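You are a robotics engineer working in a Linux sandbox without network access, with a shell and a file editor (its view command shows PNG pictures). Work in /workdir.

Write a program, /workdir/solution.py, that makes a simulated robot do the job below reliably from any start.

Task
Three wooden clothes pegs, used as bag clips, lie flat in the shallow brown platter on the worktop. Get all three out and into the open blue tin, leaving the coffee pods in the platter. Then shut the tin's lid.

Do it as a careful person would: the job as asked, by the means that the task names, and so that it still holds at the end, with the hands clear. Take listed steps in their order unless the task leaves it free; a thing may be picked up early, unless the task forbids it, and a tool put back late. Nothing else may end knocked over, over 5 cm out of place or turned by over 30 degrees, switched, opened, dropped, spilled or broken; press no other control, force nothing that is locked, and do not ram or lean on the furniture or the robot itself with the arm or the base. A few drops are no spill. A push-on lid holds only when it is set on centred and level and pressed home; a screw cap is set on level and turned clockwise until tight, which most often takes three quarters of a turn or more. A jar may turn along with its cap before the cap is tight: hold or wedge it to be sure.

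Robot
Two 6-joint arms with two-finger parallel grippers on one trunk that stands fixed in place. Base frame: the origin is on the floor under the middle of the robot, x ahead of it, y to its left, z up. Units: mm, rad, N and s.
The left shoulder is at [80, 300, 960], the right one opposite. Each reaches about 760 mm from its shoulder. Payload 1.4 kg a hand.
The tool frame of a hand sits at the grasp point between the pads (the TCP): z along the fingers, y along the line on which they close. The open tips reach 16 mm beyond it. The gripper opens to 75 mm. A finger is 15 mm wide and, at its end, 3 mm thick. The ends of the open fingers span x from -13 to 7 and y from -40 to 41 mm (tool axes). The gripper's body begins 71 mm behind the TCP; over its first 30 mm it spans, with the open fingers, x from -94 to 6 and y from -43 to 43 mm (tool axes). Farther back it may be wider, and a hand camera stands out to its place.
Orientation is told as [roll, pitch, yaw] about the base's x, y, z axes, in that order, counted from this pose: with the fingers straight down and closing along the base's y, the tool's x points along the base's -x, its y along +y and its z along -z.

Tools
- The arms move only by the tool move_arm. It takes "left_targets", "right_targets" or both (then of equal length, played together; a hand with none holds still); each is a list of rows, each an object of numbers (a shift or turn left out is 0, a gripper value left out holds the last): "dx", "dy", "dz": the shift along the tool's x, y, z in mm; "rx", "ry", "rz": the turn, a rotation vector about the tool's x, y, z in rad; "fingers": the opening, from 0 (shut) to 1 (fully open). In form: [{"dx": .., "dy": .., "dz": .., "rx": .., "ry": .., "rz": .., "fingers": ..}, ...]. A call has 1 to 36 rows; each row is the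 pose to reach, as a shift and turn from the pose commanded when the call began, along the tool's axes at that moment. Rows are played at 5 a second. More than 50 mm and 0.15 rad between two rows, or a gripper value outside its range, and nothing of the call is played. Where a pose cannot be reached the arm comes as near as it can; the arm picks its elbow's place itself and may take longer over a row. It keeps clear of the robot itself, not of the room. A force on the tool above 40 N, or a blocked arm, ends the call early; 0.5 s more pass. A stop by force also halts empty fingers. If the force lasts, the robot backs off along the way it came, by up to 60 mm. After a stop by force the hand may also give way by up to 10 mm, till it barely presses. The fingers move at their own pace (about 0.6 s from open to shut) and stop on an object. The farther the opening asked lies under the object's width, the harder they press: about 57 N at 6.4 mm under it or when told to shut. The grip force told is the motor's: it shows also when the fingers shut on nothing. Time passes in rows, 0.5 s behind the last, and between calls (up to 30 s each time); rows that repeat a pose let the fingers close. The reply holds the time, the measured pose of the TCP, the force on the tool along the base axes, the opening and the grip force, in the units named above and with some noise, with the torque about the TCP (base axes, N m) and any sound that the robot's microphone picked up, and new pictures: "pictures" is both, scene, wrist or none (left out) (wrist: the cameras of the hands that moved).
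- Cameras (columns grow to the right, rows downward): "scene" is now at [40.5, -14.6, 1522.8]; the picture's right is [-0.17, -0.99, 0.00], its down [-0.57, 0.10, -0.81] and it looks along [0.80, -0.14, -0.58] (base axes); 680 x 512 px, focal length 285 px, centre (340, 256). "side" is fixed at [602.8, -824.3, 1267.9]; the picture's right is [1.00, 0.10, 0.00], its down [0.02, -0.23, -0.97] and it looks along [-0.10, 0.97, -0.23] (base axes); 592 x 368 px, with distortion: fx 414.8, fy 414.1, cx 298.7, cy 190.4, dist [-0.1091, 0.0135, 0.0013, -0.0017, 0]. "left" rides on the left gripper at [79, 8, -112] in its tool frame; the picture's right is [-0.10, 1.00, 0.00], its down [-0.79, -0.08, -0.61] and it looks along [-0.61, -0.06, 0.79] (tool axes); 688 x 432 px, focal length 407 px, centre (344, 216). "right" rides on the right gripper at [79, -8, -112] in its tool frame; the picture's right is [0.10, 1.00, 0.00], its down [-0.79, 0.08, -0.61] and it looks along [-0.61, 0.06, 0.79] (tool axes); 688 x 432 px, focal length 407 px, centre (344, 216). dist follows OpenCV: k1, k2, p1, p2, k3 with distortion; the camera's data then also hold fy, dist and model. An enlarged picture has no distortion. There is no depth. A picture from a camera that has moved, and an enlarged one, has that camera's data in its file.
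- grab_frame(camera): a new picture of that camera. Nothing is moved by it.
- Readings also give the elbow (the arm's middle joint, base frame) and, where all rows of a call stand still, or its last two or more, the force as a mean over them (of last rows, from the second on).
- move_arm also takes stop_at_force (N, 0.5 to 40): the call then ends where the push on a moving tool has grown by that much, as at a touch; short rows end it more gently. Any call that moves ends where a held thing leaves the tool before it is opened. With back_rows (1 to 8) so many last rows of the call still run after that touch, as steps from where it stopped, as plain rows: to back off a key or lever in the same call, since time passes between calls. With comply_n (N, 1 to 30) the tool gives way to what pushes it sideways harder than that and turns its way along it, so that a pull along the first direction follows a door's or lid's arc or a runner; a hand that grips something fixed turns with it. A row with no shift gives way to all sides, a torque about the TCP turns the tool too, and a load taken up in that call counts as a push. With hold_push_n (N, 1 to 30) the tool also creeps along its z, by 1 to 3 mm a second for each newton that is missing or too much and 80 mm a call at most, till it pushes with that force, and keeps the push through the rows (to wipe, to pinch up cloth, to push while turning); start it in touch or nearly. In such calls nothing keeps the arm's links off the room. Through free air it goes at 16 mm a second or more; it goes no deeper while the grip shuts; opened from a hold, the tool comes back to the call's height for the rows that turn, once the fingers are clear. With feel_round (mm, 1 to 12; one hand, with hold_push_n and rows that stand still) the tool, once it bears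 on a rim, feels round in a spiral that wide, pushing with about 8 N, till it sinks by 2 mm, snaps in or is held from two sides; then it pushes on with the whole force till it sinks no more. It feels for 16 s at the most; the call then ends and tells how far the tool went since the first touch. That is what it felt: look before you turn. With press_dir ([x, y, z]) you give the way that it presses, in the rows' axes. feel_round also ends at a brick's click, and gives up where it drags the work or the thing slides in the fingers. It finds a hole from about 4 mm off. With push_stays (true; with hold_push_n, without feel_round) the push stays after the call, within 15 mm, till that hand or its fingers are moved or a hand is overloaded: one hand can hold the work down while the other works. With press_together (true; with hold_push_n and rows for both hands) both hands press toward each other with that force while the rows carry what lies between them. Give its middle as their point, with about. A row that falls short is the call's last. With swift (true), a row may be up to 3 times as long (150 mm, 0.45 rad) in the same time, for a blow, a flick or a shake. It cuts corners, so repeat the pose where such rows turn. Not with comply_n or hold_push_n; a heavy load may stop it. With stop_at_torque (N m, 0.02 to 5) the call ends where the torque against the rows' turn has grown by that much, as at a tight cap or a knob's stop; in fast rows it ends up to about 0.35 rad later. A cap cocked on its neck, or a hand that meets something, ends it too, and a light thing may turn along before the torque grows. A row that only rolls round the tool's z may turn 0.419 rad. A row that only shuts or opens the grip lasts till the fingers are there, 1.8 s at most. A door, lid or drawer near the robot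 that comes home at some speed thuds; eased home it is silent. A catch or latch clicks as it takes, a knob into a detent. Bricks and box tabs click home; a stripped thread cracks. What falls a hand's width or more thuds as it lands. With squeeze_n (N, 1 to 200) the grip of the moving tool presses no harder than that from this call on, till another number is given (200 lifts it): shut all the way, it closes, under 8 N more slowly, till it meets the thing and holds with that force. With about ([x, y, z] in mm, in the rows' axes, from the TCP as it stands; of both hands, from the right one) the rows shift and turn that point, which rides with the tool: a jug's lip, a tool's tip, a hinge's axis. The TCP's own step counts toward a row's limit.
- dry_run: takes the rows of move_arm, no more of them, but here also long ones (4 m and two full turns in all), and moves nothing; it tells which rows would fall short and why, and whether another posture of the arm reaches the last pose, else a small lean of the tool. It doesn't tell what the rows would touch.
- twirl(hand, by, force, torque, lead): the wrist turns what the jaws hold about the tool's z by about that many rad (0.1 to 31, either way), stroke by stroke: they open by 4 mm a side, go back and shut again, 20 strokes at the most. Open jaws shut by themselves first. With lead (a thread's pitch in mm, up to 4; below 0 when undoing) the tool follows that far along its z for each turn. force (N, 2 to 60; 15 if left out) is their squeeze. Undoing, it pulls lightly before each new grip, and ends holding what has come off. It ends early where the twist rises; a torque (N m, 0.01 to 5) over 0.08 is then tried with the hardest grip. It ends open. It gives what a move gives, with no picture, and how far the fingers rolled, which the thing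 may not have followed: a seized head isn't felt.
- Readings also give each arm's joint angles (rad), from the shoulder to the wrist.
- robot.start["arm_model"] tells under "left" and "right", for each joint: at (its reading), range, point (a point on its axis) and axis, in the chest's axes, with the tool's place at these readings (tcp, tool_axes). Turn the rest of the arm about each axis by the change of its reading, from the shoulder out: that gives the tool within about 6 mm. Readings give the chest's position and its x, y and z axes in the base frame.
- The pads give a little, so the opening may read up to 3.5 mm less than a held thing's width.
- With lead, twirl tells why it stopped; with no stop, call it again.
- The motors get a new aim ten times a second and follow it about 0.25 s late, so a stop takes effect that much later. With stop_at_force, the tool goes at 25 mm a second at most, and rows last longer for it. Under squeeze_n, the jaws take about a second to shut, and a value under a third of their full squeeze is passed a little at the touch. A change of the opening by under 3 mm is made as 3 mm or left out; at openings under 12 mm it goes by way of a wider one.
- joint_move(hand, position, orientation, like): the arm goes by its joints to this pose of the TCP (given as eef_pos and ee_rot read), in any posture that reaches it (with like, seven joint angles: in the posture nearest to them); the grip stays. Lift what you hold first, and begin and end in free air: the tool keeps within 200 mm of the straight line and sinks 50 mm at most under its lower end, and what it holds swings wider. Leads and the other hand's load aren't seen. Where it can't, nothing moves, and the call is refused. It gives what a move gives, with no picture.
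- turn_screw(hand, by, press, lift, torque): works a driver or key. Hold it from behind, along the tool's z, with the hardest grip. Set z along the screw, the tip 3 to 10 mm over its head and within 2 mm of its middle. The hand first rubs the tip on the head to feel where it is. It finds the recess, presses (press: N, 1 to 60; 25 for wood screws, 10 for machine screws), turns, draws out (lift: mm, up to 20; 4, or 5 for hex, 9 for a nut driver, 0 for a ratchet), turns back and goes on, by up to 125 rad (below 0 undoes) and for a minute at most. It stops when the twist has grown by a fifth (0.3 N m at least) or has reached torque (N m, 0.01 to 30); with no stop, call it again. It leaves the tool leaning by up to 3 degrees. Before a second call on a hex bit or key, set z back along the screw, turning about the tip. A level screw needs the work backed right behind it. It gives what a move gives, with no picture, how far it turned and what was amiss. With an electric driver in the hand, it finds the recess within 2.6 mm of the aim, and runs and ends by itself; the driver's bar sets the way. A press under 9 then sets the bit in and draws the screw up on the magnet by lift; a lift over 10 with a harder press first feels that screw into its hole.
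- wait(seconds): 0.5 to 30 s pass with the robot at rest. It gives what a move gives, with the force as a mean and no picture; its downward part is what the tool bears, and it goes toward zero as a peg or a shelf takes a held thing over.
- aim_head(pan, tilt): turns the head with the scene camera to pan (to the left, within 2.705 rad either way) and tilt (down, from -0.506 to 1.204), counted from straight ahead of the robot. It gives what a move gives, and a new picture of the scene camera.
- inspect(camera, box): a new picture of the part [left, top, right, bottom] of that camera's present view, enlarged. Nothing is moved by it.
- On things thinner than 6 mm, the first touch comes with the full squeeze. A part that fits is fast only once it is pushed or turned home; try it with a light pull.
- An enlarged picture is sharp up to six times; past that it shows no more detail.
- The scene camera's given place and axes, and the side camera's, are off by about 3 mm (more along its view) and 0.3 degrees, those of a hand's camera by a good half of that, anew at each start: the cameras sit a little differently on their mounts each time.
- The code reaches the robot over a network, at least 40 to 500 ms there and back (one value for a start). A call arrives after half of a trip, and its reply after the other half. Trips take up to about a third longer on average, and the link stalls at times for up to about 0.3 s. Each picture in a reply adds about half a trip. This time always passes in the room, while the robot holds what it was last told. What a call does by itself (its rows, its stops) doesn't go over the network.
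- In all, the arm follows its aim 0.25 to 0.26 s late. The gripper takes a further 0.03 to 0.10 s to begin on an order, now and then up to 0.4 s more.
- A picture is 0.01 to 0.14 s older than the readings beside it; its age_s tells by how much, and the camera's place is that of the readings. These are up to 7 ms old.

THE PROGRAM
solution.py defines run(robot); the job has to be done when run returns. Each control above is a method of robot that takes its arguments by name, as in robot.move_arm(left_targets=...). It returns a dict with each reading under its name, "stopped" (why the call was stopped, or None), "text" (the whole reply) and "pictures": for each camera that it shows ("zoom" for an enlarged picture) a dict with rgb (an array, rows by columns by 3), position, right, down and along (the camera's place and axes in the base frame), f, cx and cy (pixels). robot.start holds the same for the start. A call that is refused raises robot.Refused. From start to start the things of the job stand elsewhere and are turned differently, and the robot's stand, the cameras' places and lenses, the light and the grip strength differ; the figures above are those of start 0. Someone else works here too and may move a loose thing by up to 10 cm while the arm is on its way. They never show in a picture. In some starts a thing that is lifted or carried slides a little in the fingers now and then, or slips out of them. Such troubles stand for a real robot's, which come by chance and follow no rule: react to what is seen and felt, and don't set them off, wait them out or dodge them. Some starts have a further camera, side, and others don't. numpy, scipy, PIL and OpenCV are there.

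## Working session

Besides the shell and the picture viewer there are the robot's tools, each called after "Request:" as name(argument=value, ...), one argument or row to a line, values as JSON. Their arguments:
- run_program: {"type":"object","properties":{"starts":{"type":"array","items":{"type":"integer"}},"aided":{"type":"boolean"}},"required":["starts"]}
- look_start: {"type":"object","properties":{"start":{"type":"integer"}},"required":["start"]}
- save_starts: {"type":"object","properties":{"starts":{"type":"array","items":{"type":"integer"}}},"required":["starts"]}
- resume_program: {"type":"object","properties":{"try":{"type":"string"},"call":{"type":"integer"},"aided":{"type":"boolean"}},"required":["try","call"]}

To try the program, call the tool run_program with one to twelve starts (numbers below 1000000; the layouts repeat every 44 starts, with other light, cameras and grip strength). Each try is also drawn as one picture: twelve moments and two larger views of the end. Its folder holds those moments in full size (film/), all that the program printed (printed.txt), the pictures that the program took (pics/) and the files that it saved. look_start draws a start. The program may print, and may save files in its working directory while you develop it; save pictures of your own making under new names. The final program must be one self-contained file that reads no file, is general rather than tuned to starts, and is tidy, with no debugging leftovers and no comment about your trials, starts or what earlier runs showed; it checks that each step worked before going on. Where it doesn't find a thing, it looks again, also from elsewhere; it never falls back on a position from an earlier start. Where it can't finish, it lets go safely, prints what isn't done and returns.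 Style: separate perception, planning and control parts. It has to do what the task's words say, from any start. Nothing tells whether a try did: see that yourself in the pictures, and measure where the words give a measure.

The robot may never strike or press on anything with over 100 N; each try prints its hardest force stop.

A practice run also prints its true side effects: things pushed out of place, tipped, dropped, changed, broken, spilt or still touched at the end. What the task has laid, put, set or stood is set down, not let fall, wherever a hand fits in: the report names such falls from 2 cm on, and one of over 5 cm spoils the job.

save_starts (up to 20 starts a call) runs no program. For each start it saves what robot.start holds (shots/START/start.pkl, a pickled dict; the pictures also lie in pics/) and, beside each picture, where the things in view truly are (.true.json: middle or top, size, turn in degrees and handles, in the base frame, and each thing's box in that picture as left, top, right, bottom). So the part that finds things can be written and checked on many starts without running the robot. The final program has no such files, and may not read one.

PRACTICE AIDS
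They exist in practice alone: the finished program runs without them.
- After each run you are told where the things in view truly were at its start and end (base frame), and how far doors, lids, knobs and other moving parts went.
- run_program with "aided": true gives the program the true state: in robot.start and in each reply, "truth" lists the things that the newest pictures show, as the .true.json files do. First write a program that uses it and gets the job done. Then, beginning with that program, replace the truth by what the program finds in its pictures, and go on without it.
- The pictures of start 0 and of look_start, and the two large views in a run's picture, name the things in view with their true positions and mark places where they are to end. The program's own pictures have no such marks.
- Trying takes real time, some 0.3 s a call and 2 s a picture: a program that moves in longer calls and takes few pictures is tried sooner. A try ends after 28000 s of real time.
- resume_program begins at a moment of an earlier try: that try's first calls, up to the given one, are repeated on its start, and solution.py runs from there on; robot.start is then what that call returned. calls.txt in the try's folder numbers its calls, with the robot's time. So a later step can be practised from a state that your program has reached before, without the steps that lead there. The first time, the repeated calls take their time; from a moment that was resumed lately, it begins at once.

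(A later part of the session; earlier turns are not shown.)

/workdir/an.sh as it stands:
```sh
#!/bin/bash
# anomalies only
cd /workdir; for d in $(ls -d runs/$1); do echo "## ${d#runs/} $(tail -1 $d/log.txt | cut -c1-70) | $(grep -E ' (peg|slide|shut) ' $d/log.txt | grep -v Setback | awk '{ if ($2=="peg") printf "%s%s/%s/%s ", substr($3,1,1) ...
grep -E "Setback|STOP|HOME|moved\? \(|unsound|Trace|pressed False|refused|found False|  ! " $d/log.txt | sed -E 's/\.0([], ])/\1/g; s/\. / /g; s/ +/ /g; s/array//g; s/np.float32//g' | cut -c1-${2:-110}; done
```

```bash
cd /workdir && ls runs | tail -15 && wc -l runs/058_start184/log.txt && ./an.sh '058*' 200 | head -120
```

```text
057_start178
057_start179
057_start180
058_start184
058_start189
058_start198
058_start203
058_start215
058_start228
058_start233
058_start242
058_start247
058_start259
058_start272
058_start316
108 runs/058_start184/log.txt
## 058_start184 572 Not done: 1 peg(s) still lie outside the tin; the lid is not shut | St Sp r8/303/70 r11/266/69 r12/365/72 Sp St 
572 found False [0.38]
## 058_start189 443 The pegs are in the tin and its lid is shut. | Sp r1/396/108 r3/392/105 r7/393/104 Sp Ll400 
## 058_start198 651 The pegs are in the tin and its lid is shut. | St Sp l6/255/68 l5/269/72 l26/142/32 Sp St Ll88 
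## 058_start203 412 The pegs are in the tin and its lid is shut. | r1/249/42 r34/236/41 r244/234/39 Lr72 
## 058_start215 473 The pegs are in the tin and its lid is shut. | l249/88/35 St l14/61/29 l37/76/31 St Ll9 
464 ! 452 left hand out of reach, approached as far as the arm can: row 1 (row 1: joint 4 at its end (1 is at the shoulder); short by 13 mm and 0 rad)
465 ! 453 left hand out of reach, approached as far as the arm can: row 1 (row 1: joint 4 at its end (1 is at the shoulder); short by 10 mm and 0.017 rad)
## 058_start228 694 The pegs are in the tin and its lid is shut. | St St Sp r8/399/104 r21/353/74 r9/310/71 Sp St Ll72 
65 moved? (([18.7, 26.6]), 9, 105) [793, 0, 5296]
65 Setback: the tin has been moved
## 058_start233 559 Not done: 1 peg(s) could not be found | Sp r1/395/108 r3/395/107 r7/392/105 r5/396/107 Sp Ll389 
270 STOP 190 stopped in row 1 (right hand): the held thing left the tool; the commanded pose is now the measured one
271 Setback: the fingers did not get the peg
## 058_start242 705 The pegs are in the tin and its lid is shut. | St St Sp r10/437/104 r14/454/121 r18/468/121 Sp St Ll93 
66 moved? (([ 27.2, -52.3]), -14, 105) [3906, 0, 11475]
66 Setback: the tin has been moved
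695 ! 538 left hand out of reach, approached as far as the arm can: row 1 (row 1: the arm is stretched; short by 4 mm and 0 rad)
696 ! 539 left hand out of reach, approached as far as the arm can: row 1 (row 1: the arm is stretched; short by 3 mm and 0 rad)
## 058_start247 423 The pegs are in the tin and its lid is shut. | r2/238/40 r39/220/38 r301/229/39 Lr117 
## 058_start259 596 The pegs are in the tin and its lid is shut. | l210/78/33 St l14/59/29 l4/108/38 St Ll8 
586 ! 470 left hand out of reach, approached as far as the arm can: row 1 (row 1: joint 4 at its end (1 is at the shoulder); short by 6 mm and 0 rad)
587 ! 471 left hand out of reach, approached as far as the arm can: row 1 (row 1: joint 4 at its end (1 is at the shoulder); short by 5 mm and 0 rad)
## 058_start272 810 The pegs are in the tin and its lid is shut. | St Sp r19/199/61 r10/295/75 r11/316/40 Sp St Ll119 Ll86 
729 STOP 514 stopped in row 3 (left hand): the arm was blocked (hand on something outside); the commanded pose is now the measured one
729 pressed False [4.9 0.4 9.9] wrist [1.04, 0.72, 0.99] [100 107 39.] 21 [[147 -3 -0 21 2 -1 -6 18 3.]]
## 058_start316 676 The pegs are in the tin and its lid is shut. | St St Sp l7/326/76 l28/308/72 l10/305/75 Sp St Ll121 
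63 moved? (([17.6, 57.7]), 16, 105) [4108, 0, 12155]
63 Setback: the tin has been moved
```

```bash
cd /workdir && cat runs/058_start184/printed.txt | cut -c1-220 | tail -20; ls runs/058_start184; wc -l dev/*.py
```

```text
calls.txt
film
film.png
log.txt
pics
pics.pkl
printed.txt
solution.py
   435 dev/a_model.py
   458 dev/b_see.py
   503 dev/c_plan.py
    31 dev/common.py
   191 dev/d_hand.py
   412 dev/e_job.py
    79 dev/kin.py
    10 dev/x_lid.py
    38 dev/x_log.py
    41 dev/x_main.py
    14 dev/x_resume.py
    29 dev/x_truth.py
    17 dev/x_turn.py
  2258 total
```

```bash
cd /workdir && cat runs/058_start184/log.txt | cut -c1-200
```

```text
8    found True [0.68]
8 lookout left [732.   39.1 893.7] True 29 [ 643.1  140.4 1059.5    0.8   -0.6   -2.2]
17   sight platter [-2.  5. -2.] [-0.9  0.9  0.7] 0.58 [2989, 2995, 2994]
17    found True [0.97, 0.9]
31 scene [590.9  22.5] 162 105 [806.6  20.3] [[749.0, 5.0], [752.0, 45.0], [781.0, -48.0]] 3 stowed 0
31    option [('tin', array([ -1.1, 210. ,   0. ])), ('platter', array([-95. ,  -0.3,   0. ]))] [('l', 105, 74), ('l', 5, 121), ('l', 19, 121)]
31    option [('tin', array([   0.4, -210. ,    0. ])), ('platter', array([-95. ,  -0.3,   0. ]))] [('r', 52, 70), ('r', 10, 69), ('r', 6, 70)]
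31 slide tin [   0.4 -210.     0. ] right True 19 [3.  1.  0.  0.1]
31   viewpoint True 1 [ 15.4  -2.  -39.8  -0.   -0.    0. ]
67   sight tin [-5. -4.  2.] [ 0.6  0.4 -0. ] 0.81 [18859, 18862, 18863]
77    tracked 8 [2 1 5] [1 1 1] [ 2.  2. -1.]
77   at edge [0.4 0.2 0.8]
84   pinch 7.8 [0.8 0.9 0.4]
100    tracked 18 [2 7 2] [2 2 2] [ 2. -2.  6.]
100   slid [ 0.2  0.4 -0.5]
112    tracked 5 [2 3 4] [1 1 4] [ 1. -1.  4.]
117    found True [0.8, 0.73, 0.67]
117 scene [ 593.2 -185.6] 162 105 [807.7  18.8] [[780.0, -48.0], [750.0, 4.0], [752.0, 44.0]] 3 stowed 0
117    option [('platter', array([-95. ,  -0.3,   0. ]))] [('r', 11, 68), ('r', 7, 70), ('r', 12, 109)]
117 slide platter [-95.   -0.3   0. ] left True 0 [12. -1.  0. -0.]
117   viewpoint True 0 [-2.5  4.6  2.2 -0.   0.   0. ]
133   sight platter [-1.  3. -4.] [-1.2 -0.2  0.7] 0.46 [2936, 2912, 2936]
150    tracked 8 [1 2 2] [1 1 2] [ 2.  1. -6.]
150   at edge [ 0.4 -0.5  1.2]
157   pinch 6.0 [-0.1 -0.1 -0.8]
166    tracked 8 [6 4 1] [3 2 1] [-9. -5.  1.]
166   slid [-0.2 -0.7 -0.8]
176    tracked 5 [2 1 1] [2 1 1] [-5.  1.  4.]
182    found True [1.01, 0.89, 0.82]
182 scene [ 593.2 -185.6] 162 105 [715.2  24.1] [[691.0, -44.0], [658.0, 8.0], [660.0, 48.0]] 3 stowed 0
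182 peg right [658.3   8.4 891. ] -1 8 303 70
200   sight platter [-4.  2. -1.] [ 0.1 -0.7  0.4] 0.56 [4022, 4041, 4040]
200   confirm 0.72 [ 1.2 -0.   0. ] 0.55
200   refit [ 1.2 -0.   0. ] 0 True 8 [-2.4  0.1  0.9  0.  35.3  0.9]
212    tracked 5 [1 2 5] [1 2 3] [ 2. -1. -5.]
218   touch [ 5.1  1.7 -0.4]
220   grip 11.4
225    tracked 5 [ 4  3 13] [ 4  3 12] [-2.  2.  8.]
225   viewpoint True 5 [-41.2 -62.4  41.6  -0.    0.    0. ]
237   sight tin [-1. -2.  5.] [ 0.3 -0.2 -0.5] 0.91 [30031, 30012, 30028]
237   release True 288 drop 70
252    tracked 9 [1 1 3] [1 1 3] [ 1. -1. -3.]
252   deep [ 0.1  0.  -0.3] 11.4
254   opened 18.5
260    tracked 5 [1 1 9] [1 1 4] [ 1. -1.  6.]
263    tracked 3 [1 2 3] [1 1 3] [ 1.  1. 10.]
270    found True [1.01, 0.79]
270 scene [ 593.3 -185.8] 161 105 [711.7  22.8] [[688.0, -45.0], [657.0, 47.0]] 3 stowed 1
270 peg right [656.8  46.9 891. ] -1 11 266 69
286   sight platter [-3. -2. -1.] [ 0.4 -1.1  0.2] 0.55 [3209, 3214, 3218]
286   confirm 0.68 [-0.   0.1  0. ] 0.6
286   refit [-0.   0.1  0. ] 0 True 13 [-2.3  0.2  1.   0.  40.6  0.9]
296    tracked 5 [1 2 4] [1 2 3] [ 2. -1. -8.]
302   touch [ 4.9  1.4 -0.1]
304   grip 11.4
308    tracked 5 [ 2  5 15] [1 2 7] [-2.  5.  9.]
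308   viewpoint True 5 [-39.2 -61.1  37.5  -0.    0.    0. ]
320   sight tin [-0. -4.  5.] [ 0.  -0.  -0.9] 0.91 [31751, 31747, 31754]
320   release True 242 drop 69
335    tracked 10 [2 1 4] [1 1 4] [ 2.  0. -6.]
335   deep [-0.2 -0.3 -1.7] 11.4
337   opened 19.5
344    tracked 5 [ 2  2 10] [2 2 8] [-1.  1.  7.]
347    tracked 4 [0 1 4] [0 1 1] [-2.  3.  8.]
355    found True [1.0]
355 scene [ 593.3 -185.8] 161 105 [710.9  22.8] [[687.0, -45.0]] 3 stowed 2
355 peg right [686.9 -45.1 891. ] -20 12 365 72
372   sight platter [-3.  1. -1.] [ 0.1 -0.8  0.8] 0.49 [2483, 2483, 2473]
372   confirm 0.58 [0. 0. 0.] 0.56
372   refit [0. 0. 0.] 0 True 13 [-20.7  -0.    0.9  -0.   36.    0.9]
382    tracked 6 [2 3 5] [2 1 2] [ 2. -0. -6.]
390   touch [ 3.9  1.7 -5.4]
393   grip 11.7
398    tracked 6 [4 4 9] [1 2 5] [-1.  2.  9.]
398   viewpoint True 3 [-30.8 -62.9  13.7   0.    0.   -0. ]
410   sight tin [-2. -1.  4.] [ 0.1 -0.6 -1.4] 0.86 [33799, 33802, 33802]
410   release True 359 drop 73
430    tracked 14 [1 1 4] [1 1 3] [ 0.  3. -3.]
430   deep [-0.3 -0.2 -1.3] 11.7
433   opened 18.7
442    tracked 9 [ 2  3 10] [1 1 7] [-1.  0.  4.]
445    tracked 3 [1 2 3] [1 1 3] [-0.  1.  8.]
450    worktop 0.26 [-187.5 -156. ]
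450 scene [ 593.3 -185.8] 161 105 [710.   22.8] [] 3 stowed 3
450 slide platter [96.6 -2.5  0. ] left True 0 [12. -1.  0. -0.]
450   viewpoint True 0 [-2.1  4.8  2.   0.   0.  -0. ]
463   sight platter [-1.  3. -3.] [-1.4 -0.2  0.3] 0.49 [2058, 2058, 2058]
474    tracked 8 [2 1 1] [1 1 1] [ 3. -2. -1.]
474   at edge [-1.2 -1.5  0.3]
481   pinch 6.2 [-0.5 -2.8 -0.5]
490    tracked 9 [6 4 1] [1 3 1] [14. 12.  5.]
490   slid [-0.1 -0.5 -0.3]
501    tracked 5 [ 4  2 11] [3 2 3] [-3.  0.  6.]
507    worktop 0.29 [-285. -147.]
507 scene [ 593.3 -185.8] 161 105 [807.3  12.7] [] 2 stowed 3
507 slide tin [ -2.3 208.3   0. ] right True 20 [3.  1.  0.  0.1]
507   viewpoint True 1 [ 13.8  -3.3 -38.9  -0.   -0.    0. ]
520   sight tin [-3. -4.  4.] [ 0.1 -0.1 -0.7] 0.86 [21171, 21171, 21173]
531    tracked 8 [2 1 4] [1 1 4] [-0.  1. -0.]
532   at edge [-1.6  0.2 -0.5]
540   pinch 7.5 [-0.8  0.1 -1.2]
555    tracked 18 [2 2 3] [1 2 3] [1. 3. 0.]
555   slid [ 0.6 -0.2  2.7]
566    tracked 5 [3 4 5] [2 1 2] [-2. -2.  2.]
572    worktop 0.38 [ -31.5 -282. ]
572    found False [0.38]
572 scene [590.8  20.9] 165 105 [806.6  13.3] [[775.0, -268.0]] 2 stowed 2
572 Not done: 1 peg(s) still lie outside the tin; the lid is not shut
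```

```bash
cd /workdir && cat dev/e_job.py
```

```text
class Eyes:
    """Takes the pictures, and keeps what is known of the scene."""

    HEAD_POSES = [(0.0, 0.85), (-0.45, 0.75), (0.45, 0.75), (0.0, 0.6)]

    def __init__(self, robot, hands):
        self.robot, self.hands = robot, hands
        self.scene = None
        self.head_pose = 0
        self.white = {}
        self.wide = None
        self.views = []
        self.homes = {}             # where the platter and the tin stood at first, and are to end

    def zoom(self, centre, reach):
        """An enlarged picture that shows at least `reach` mm round a point, with the arms masked."""
        wide = self.wide
        half = reach * wide.focal / ((centre - wide.position) @ wide.axes[:, 2]) * np.array([4.0 / 3.0, 1.0])
        size = np.array(wide.open.shape[::-1])
        half = np.minimum(half, size / 2)
        middle = np.clip(wide.project(centre), half, size - half)
        box = [int(value) for value in (*(middle - half), *(middle + half))]
        view = View(self.robot.inspect(camera="scene", box=box)["pictures"]["zoom"], wide.white)
        for hand in self.hands:
            view.hide(arm_outlines(hand.arm, *hand.pose, hand.opening), 5)
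        return view

    def survey(self):
        """Look with the head camera while the arms rest; turns the head till the tin and the platter are found."""
        for _ in self.HEAD_POSES:
            pan, tilt = self.HEAD_POSES[self.head_pose]
            self.wide = View(self.robot.aim_head(pan=pan, tilt=tilt)["pictures"]["scene"], self.white.get("scene"))
            if self.read_scene():
                return
            self.head_pose = (self.head_pose + 1) % len(self.HEAD_POSES)
        raise Setback("the tin or the platter is not to be seen")

    def read_scene(self):
        wide, before = self.wide, self.scene
        tins = (find_tin(self.zoom(np.append(xy, Tin.RIM - 20.0), 165.0), before and before.tin)
                for xy in blue_places(wide)[:2])
        tin = next(filter(None, tins), None)
        if tin is None:
            return False
        wide.hide(tin.outlines(), 1)
        near = platter_place(wide)
        close = self.zoom(np.append(near, Platter.FLOOR), 160.0)
        close.hide(tin.outlines(), 4)
        platter = find_platter(close, near)
        worktop = platter and (before.worktop if before else find_worktop(wide, platter))
        if worktop is None:
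            return False
        wide.white = close.white = self.white["scene"] = worktop_colour(wide, worktop)
        self.homes = self.homes or {"platter": platter.place, "tin": tin.place}
        known = Scene(worktop, platter, tin)
        if before is not None:
            known = shifted(before, "platter", platter.place - before.platter.place)
        self.scene, self.views = updated(replace(known, tin=tin), close, in_platter=True), [close]
        return True

    def search_worktop(self):
        """Look for pegs that lie outside the platter."""
        view = self.zoom(np.append((self.scene.tin.xy + self.scene.platter.xy) / 2, WORKTOP_Z), 250.0)
        view.hide(self.scene.tin.outlines(), 3)
        self.scene = updated(self.scene, view, in_platter=False)
        self.views.append(view)

    def tin_has_moved(self):
        """Look for the tin with the head camera while an arm is out, and note its new place if it has one."""
        tin = moved_tin(self.zoom(np.append(self.scene.tin.xy, Tin.RIM - 20.0), 200.0), self.scene.tin)
        if DBG['moved'][0] > 150: log('  moved?', tin and (tin.xy - self.scene.tin.xy, round(np.degrees(wrap(tin.yaw - self.scene.tin.yaw))), round(np.degrees(tin.lid))), DBG['moved'])
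        if tin is not None:
            self.scene = replace(self.scene, tin=tin)
        return tin is not None

    def hand_view(self, hand, held=None):
        view = View(self.robot.grab_frame(camera=hand.name)["pictures"][hand.name], self.white.get(hand.name))
        view.hide(hand_outlines(*hand.reading(), hand.opening), 3)
        if held is not None:
            view.hide([carried(held.outline(), *hand.reading())], 15)
        return view

    def learn_colours(self):
        for hand in self.hands:
            if hand.name not in self.white:
                self.white[hand.name] = worktop_colour(self.hand_view(hand), self.scene.worktop)

    def sight(self, hand, name, held=None):
        """Find the hand's true pose from its picture of the tin or platter; the corrected view, or None at a misfit."""
        view, scene = self.hand_view(hand, held), self.scene
        tcp, axes = hand.reading()
        if name == "platter":
            view.open &= blue_evidence(view, 1).layer <= 0.0
        tip = tcp + axes @ TIP
        score = tin_score(view, scene.tin) if name == "tin" else platter_score(view, scene)
        error = sight_hand(tip, score, hand.arm.sightings)
        view.correct(tip, error)
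        if name == "tin":
            agrees = blue_evidence(view, 1).agreement(scene.tin.outlines()[:2]) > 0.5
        else:
            agrees = rim_contrast(view, lightness(view), scene.platter.outline(), 6.0) > 0.3
        log('  sight', name, np.round(error[:3]), np.degrees(error[3:]), round(blue_evidence(view, 1).agreement(scene.tin.outlines()[:2]) if name == "tin" else rim_contrast(view, lightness(view), scene.platter.outline(), 6.0), 2), DBG['sight'])
        if not agrees:
            return None
        hand.arm.note_sighting(error)
        return view


class Job:
    """Peg after peg into the tin, the tin and platter back to their places, then the lid.

    After every step and every setback the arms draw back and the scene is looked at again.
    """

    STEPS = 28
    TRIES = 4
    PEG_SQUEEZE = 25.0
    WALL_SQUEEZE = 30.0

    def __init__(self, robot):
        self.hands = [Hand(robot, name) for name in ("left", "right")]
        self.arms = [hand.arm for hand in self.hands]
        self.eyes = Eyes(robot, self.hands)
        self.stowed = 0
        self.tries = Counter()
        self.latched = False
        self.failures = []

    @property
    def scene(self):
        return self.eyes.scene

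    @property
    def missing(self):
        return PEG_COUNT - self.stowed - len(self.scene.pegs)

    def hand_of(self, arm):
        return self.hands[self.arms.index(arm)]

    def travel(self, hand, goal, opening, held=None):
        """Go through free air to a stance, keeping an eye on the tin while near it."""
        hand.relax()
        widest = max(opening, hand.opening)
        path = plan_transit(hand.arm, self.scene, hand.stance, goal, widest, held)
        if not path.sound: log('  unsound transit', round(path.cost))
        for leg, near in legs_past_tin(hand.arm, self.scene.tin, path.stances, outer_points(widest, held)):
            hand.reach(leg, opening=None if held else opening)
            if near and self.eyes.tin_has_moved():
                raise Setback("the tin has been moved")

    def approach(self, hand, name, work, opening, held=None):
        """Go to a stance at the tin or platter, by way of one where the hand's camera finds the hand's true pose."""
        thing = getattr(self.scene, name)
        targets = thing.rim_corners() if name == "tin" else np.array([work[:3], np.append(thing.xy, Platter.FLOOR)])
        sighting = plan_sighting(hand.arm, self.scene, targets, work, held)
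        log('  viewpoint', sighting.sound, round(sighting.cost), sighting.stances[0] - work)
        self.travel(hand, sighting.stances[0] if sighting.sound else work, opening, held)
        if self.eyes.sight(hand, name, held) is None:
            raise Setback(f"the {name} is not where it was")

    def rest(self, hand):
        stance = rest_stance(hand.arm)
        if np.linalg.norm(hand.stance[:3] - stance[:3]) > 45.0 and self.scene is not None:
            self.travel(hand, stance, hand.opening)
        if hand.adrift:
            hand.anchor(stance)

    def draw_back(self):
        """From the starting pose straight away from the worktop, and up to the resting stance."""
        for hand in self.hands:
            back = hand.stance
            back[0] = hand.arm.base[0] + 215.0
            hand.follow([back, rest_stance(hand.arm)], opening=GRASP_OPENING)

    def look(self):
        """Survey the scene; while a peg is missing, search the worktop and look behind the tin with a hand's camera."""
        for hand in self.hands:
            self.rest(hand)
        self.eyes.survey()
        self.eyes.learn_colours()
        if self.missing > 0:
            self.look_behind(in_platter=True)
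        if self.missing > 0 or not self.scene.pegs:     # a peg may have bounced out of the tin
            self.eyes.search_worktop()
        if self.missing > 0:
            self.look_behind(in_platter=False)
        self.stowed = max(0, self.stowed + min(self.missing, 0))

    def look_behind(self, in_platter):
        middle = blind_spot(self.scene, self.eyes.views, in_platter)
        if middle is None:
            return
        arm, lookout = best_arm(self.arms, plan_lookout, self.scene, middle)
        log('lookout', arm.hand, middle, lookout.sound, round(lookout.cost), lookout.stances[0])
        if lookout.sound:
            hand = self.hand_of(arm)
            self.travel(hand, lookout.stances[0], GRASP_OPENING)
            view = self.eyes.sight(hand, "platter")
            if view is not None:
                view.hide(self.scene.tin.outlines(), 4)
                self.eyes.scene = updated(self.scene, view, in_platter)
            self.rest(hand)

    def pick(self, hand, peg, grasp):
        """Take a peg and lift it; gives the grasp as it was made."""
        self.travel(hand, grasp.stances[0], GRASP_OPENING)
        view = self.eyes.sight(hand, "platter")
        seen = view and confirm_peg(view, self.scene.platter, peg)
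        others = self.scene.without(peg)
        self.eyes.scene = others if seen is None else replace(others, pegs=others.pegs + [seen])
        if seen is None:
            raise Setback("the peg is not where it was")
        grasp = plan_grasp(hand.arm, self.scene, seen, grasp.choice[0], grasp.choice)
        log('  refit', seen.centre - peg.centre, round(np.degrees(seen.yaw - peg.yaw)), grasp.sound, round(grasp.cost), grasp.choice)
        high, low = grasp.stances
        poised = low + (high - low) * 0.25
        try:
            hand.track([high, poised], step=12.0)
            hand.settle(np.append(low[:2], poised[2]))
            hand.touch_down(low[2])
            log('  touch', hand.stance[:3] - low[:3])
            hand.grip(0.0, self.PEG_SQUEEZE)
            log('  grip', hand.opening)
            if not hand.holds_peg:
                hand.grip(GRASP_OPENING)
        finally:
            hand.withdraw([high], step=15.0)
        self.eyes.scene = others
        if not hand.holds_peg:
            raise Setback("the fingers did not get the peg")
        return grasp

    def deliver(self, hand, held, release):
        """Carry the peg over the tin and into it, following the tin if it is moved."""
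        for attempt in range(self.TRIES):
            release = plan_release(hand.arm, self.scene, held, None if attempt else release.choice)
            if not release.sound or not hand.holds_peg:
                break
            try:
                self.approach(hand, "tin", release.stances[0], RELEASE_OPENING, held)
                release = plan_release(hand.arm, self.scene, held, release.choice)
                log('  release', release.sound, round(release.cost), 'drop', round(release.drop))
                if release.sound:
                    self.travel(hand, release.stances[0], RELEASE_OPENING, held)
                    self.stow(hand, release)
                    return
            except Setback as setback:
                print("Setback:", setback)
        raise Setback("the peg did not get into the tin")

    def stow(self, hand, release):
        """Lower the peg into the tin and let it go."""
        above, half_way, deep = release.stances
        try:
            hand.track([half_way, deep])
            log('  deep', hand.stance[:3] - deep[:3], hand.opening)
            peg = carried(release.held.outline(), *hand.pose)
            if self.eyes.tin_has_moved() and self.scene.tin.plan_distance(peg).max() > 0.0:
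                raise Setback("the tin has been moved")
            if not hand.holds_peg:
                raise Setback("the peg has slipped from the fingers")
            for _ in range(self.TRIES):
                hand.grip(RELEASE_OPENING)
                log('  opened', hand.opening)
                # Shutting shows that the peg is gone, and shut fingers can't jam in the tin's mouth.
                hand.grip(0.0, self.PEG_SQUEEZE)
                if hand.is_empty:
                    self.stowed += 1
                    return
                log('  ! still held', hand.opening)
                hand.withdraw([hand.stance + 0.25 * (half_way - deep)])
            raise Setback("the peg does not leave the fingers")
        finally:
            hand.withdraw([half_way, above] if hand.stance[2] < half_way[2] else [above], step=10.0)

    def put_back(self, hand, grasp):
        """Lay a peg down where it was taken from."""
        high, low = grasp.stances
        self.travel(hand, high, GRASP_OPENING, grasp.held)
        self.eyes.sight(hand, "platter", grasp.held)
        try:
            hand.track([low + (high - low) * 0.25], step=12.0)
            hand.touch_down(low[2])
            hand.grip(GRASP_OPENING)
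        finally:
            hand.withdraw([high], step=15.0)

    def move_peg(self, transfer):
        hand = self.hand_of(transfer.arm)
        log('peg', hand.name, transfer.peg.centre, round(transfer.grasp.choice[0]), round(transfer.grasp.cost), round(transfer.release.cost), round(transfer.release.drop))
        if not hand.arm.sightings:      # the tin's outline gives a surer first sighting than the glossy platter
            self.approach(hand, "tin", transfer.release.stances[0], RELEASE_OPENING)
        self.failures.append(transfer)
        grasp = self.pick(hand, transfer.peg, transfer.grasp)
        self.failures.pop()
        try:
            self.deliver(hand, grasp.held, transfer.release)
        finally:
            if hand.holds_peg:
                self.put_back(hand, grasp)

    def slide(self, name, shift):
        """Pinch the tin or platter by an edge and slide it along the worktop."""
        arm, plan = best_arm(self.arms, plan_slide, self.scene, name, shift)
        log('slide', name, shift, arm.hand, plan.sound, round(plan.cost), plan.choice)
        if not plan.sound:
            raise Setback(f"the {name} cannot be reached")
        hand, (approach, hold, half_way, arrival, retreat) = self.hand_of(arm), plan.stances
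        self.approach(hand, name, approach, WALL_OPENING)
        self.travel(hand, approach, WALL_OPENING)
        at_edge = False
        try:
            hand.track([hold], step=7.0)
            hand.settle(hold, tolerance=3.0, rounds=2)
            at_edge = True
            log('  at edge', hand.stance[:3] - hold[:3])
            hand.pinch_gently(self.WALL_SQUEEZE)
            log('  pinch', hand.opening, hand.stance[:3] - hold[:3])
            if name == "platter" and hand.is_empty:
                raise Setback("the fingers did not get the platter's rim")
            hand.nudge(6.0 * UP)        # takes some weight off, so that it doesn't tip
            hand.track([half_way, arrival], step=12.0, gains=(0.6, 0.6, 0.12))
            log('  slid', hand.stance[:3] - arrival[:3])
        finally:
            if at_edge:
                gone, way = (hand.stance - hold) * STANCE_SCALE, (arrival - hold) * STANCE_SCALE
                self.eyes.scene = shifted(self.scene, name, shift * (gone @ way) / (way @ way))
                hand.release_gently(WALL_OPENING)
            hand.withdraw([hand.stance + retreat - arrival], step=10.0)

    def shut_lid(self):
        """Swing the lid down with shut fingertips and press it till its catch clicks."""
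        arm, plan = best_arm(self.arms, plan_shutting, self.scene)
        hand = self.hand_of(arm)
        log('shut', hand.name, plan.sound, round(plan.cost))
        hand.grip(0.0, 15.0)
        self.approach(hand, "tin", plan.stances[-1], 0.0)
        plan = plan_shutting(arm, self.scene, plan.choice)
        self.travel(hand, plan.stances[0], 0.0)
        (*arc, _, low), hand.sounds = plan.stances, ""
        poised = np.array([*low[:2], *arc[-1][2:]])
        self.tries["lid"] += 1
        try:
            hand.reach([*arc, poised], step=6.0)
            hand.settle(poised, axes=(1.0, 1.0, 0.0))
            touched = hand.touch_down(low[2] + 4.0, doubt=16.0)
            log('  touch', touched, hand.stance[:3] - low[:3])
            if not touched and "click" not in hand.sounds:
                raise Setback("the fingertips did not come down on the lid")
            DBG['press'] = []
            self.latched = hand.press_till_click(hand.stance)
            log('  pressed', self.latched, hand.stance[:3] - low[:3], 'wrist', np.round(low[3:], 2).tolist(), arm.press_levers(*arm.pose(low)).round(), len(DBG['press']), np.round(DBG['press'][-1:]))
        finally:
            self.eyes.scene = replace(self.scene, tin=replace(self.scene.tin, lid=0.0))
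            hand.withdraw([raised(hand.stance, 35.0)], step=12.0)

    def step(self):
        """Look, and do the next thing that is needed; tells whether there was any."""
        self.look()
        scene = self.scene
        log('scene', scene.tin.xy, round(np.degrees(scene.tin.yaw)), round(np.degrees(scene.tin.lid)), scene.platter.xy, [np.round(p.centre[:2]).tolist() for p in scene.pegs], len(scene.pods), 'stowed', self.stowed)
        if scene.pegs and scene.tin.lid > 1.0:
            transfer = choose_transfer(self.arms, scene, self.failures)
            slides = make_room(self.arms, scene) if transfer is None else []
            if transfer is not None:
                self.move_peg(transfer)
                return True
            if slides:
                self.slide(*slides[0])
                return True
        for name, home in self.eyes.homes.items():
            shift = way_home(self.arms, scene, name, home) if self.tries[name] < self.TRIES else None
            if shift is not None:
                self.tries[name] += 1
                self.slide(name, shift)
                return True
        self.latched = self.latched and scene.tin.lid < 0.2
        if scene.pegs or self.latched or self.tries["lid"] >= self.TRIES:
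            return False
        self.shut_lid()
        return True

    def left_undone(self):
        if self.scene is None:
            return ["the tin and the platter were not found"]
        items = [f"the {name} is not back in its place" for name, home in self.eyes.homes.items()
                 if extent(shift_between(getattr(self.scene, name).place, home)) > 45.0]
        if self.scene.pegs:
            items.append(f"{len(self.scene.pegs)} peg(s) still lie outside the tin")
        if self.missing > 0:
            items.append(f"{self.missing} peg(s) could not be found")
        if not self.latched:
            items.append("the lid is not shut")
        return items

    def run(self):
        self.draw_back()
        for _ in range(self.STEPS):
            try:
                if not self.step():
                    break
            except Setback as setback:
                print("Setback:", setback)
        for hand in self.hands * 2:
            try:
                self.rest(hand)
            except Setback as setback:
                print("Setback:", setback)
        undone = self.left_undone()
        print("Not done: " + "; ".join(undone) if undone else "The pegs are in the tin and its lid is shut.")
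```

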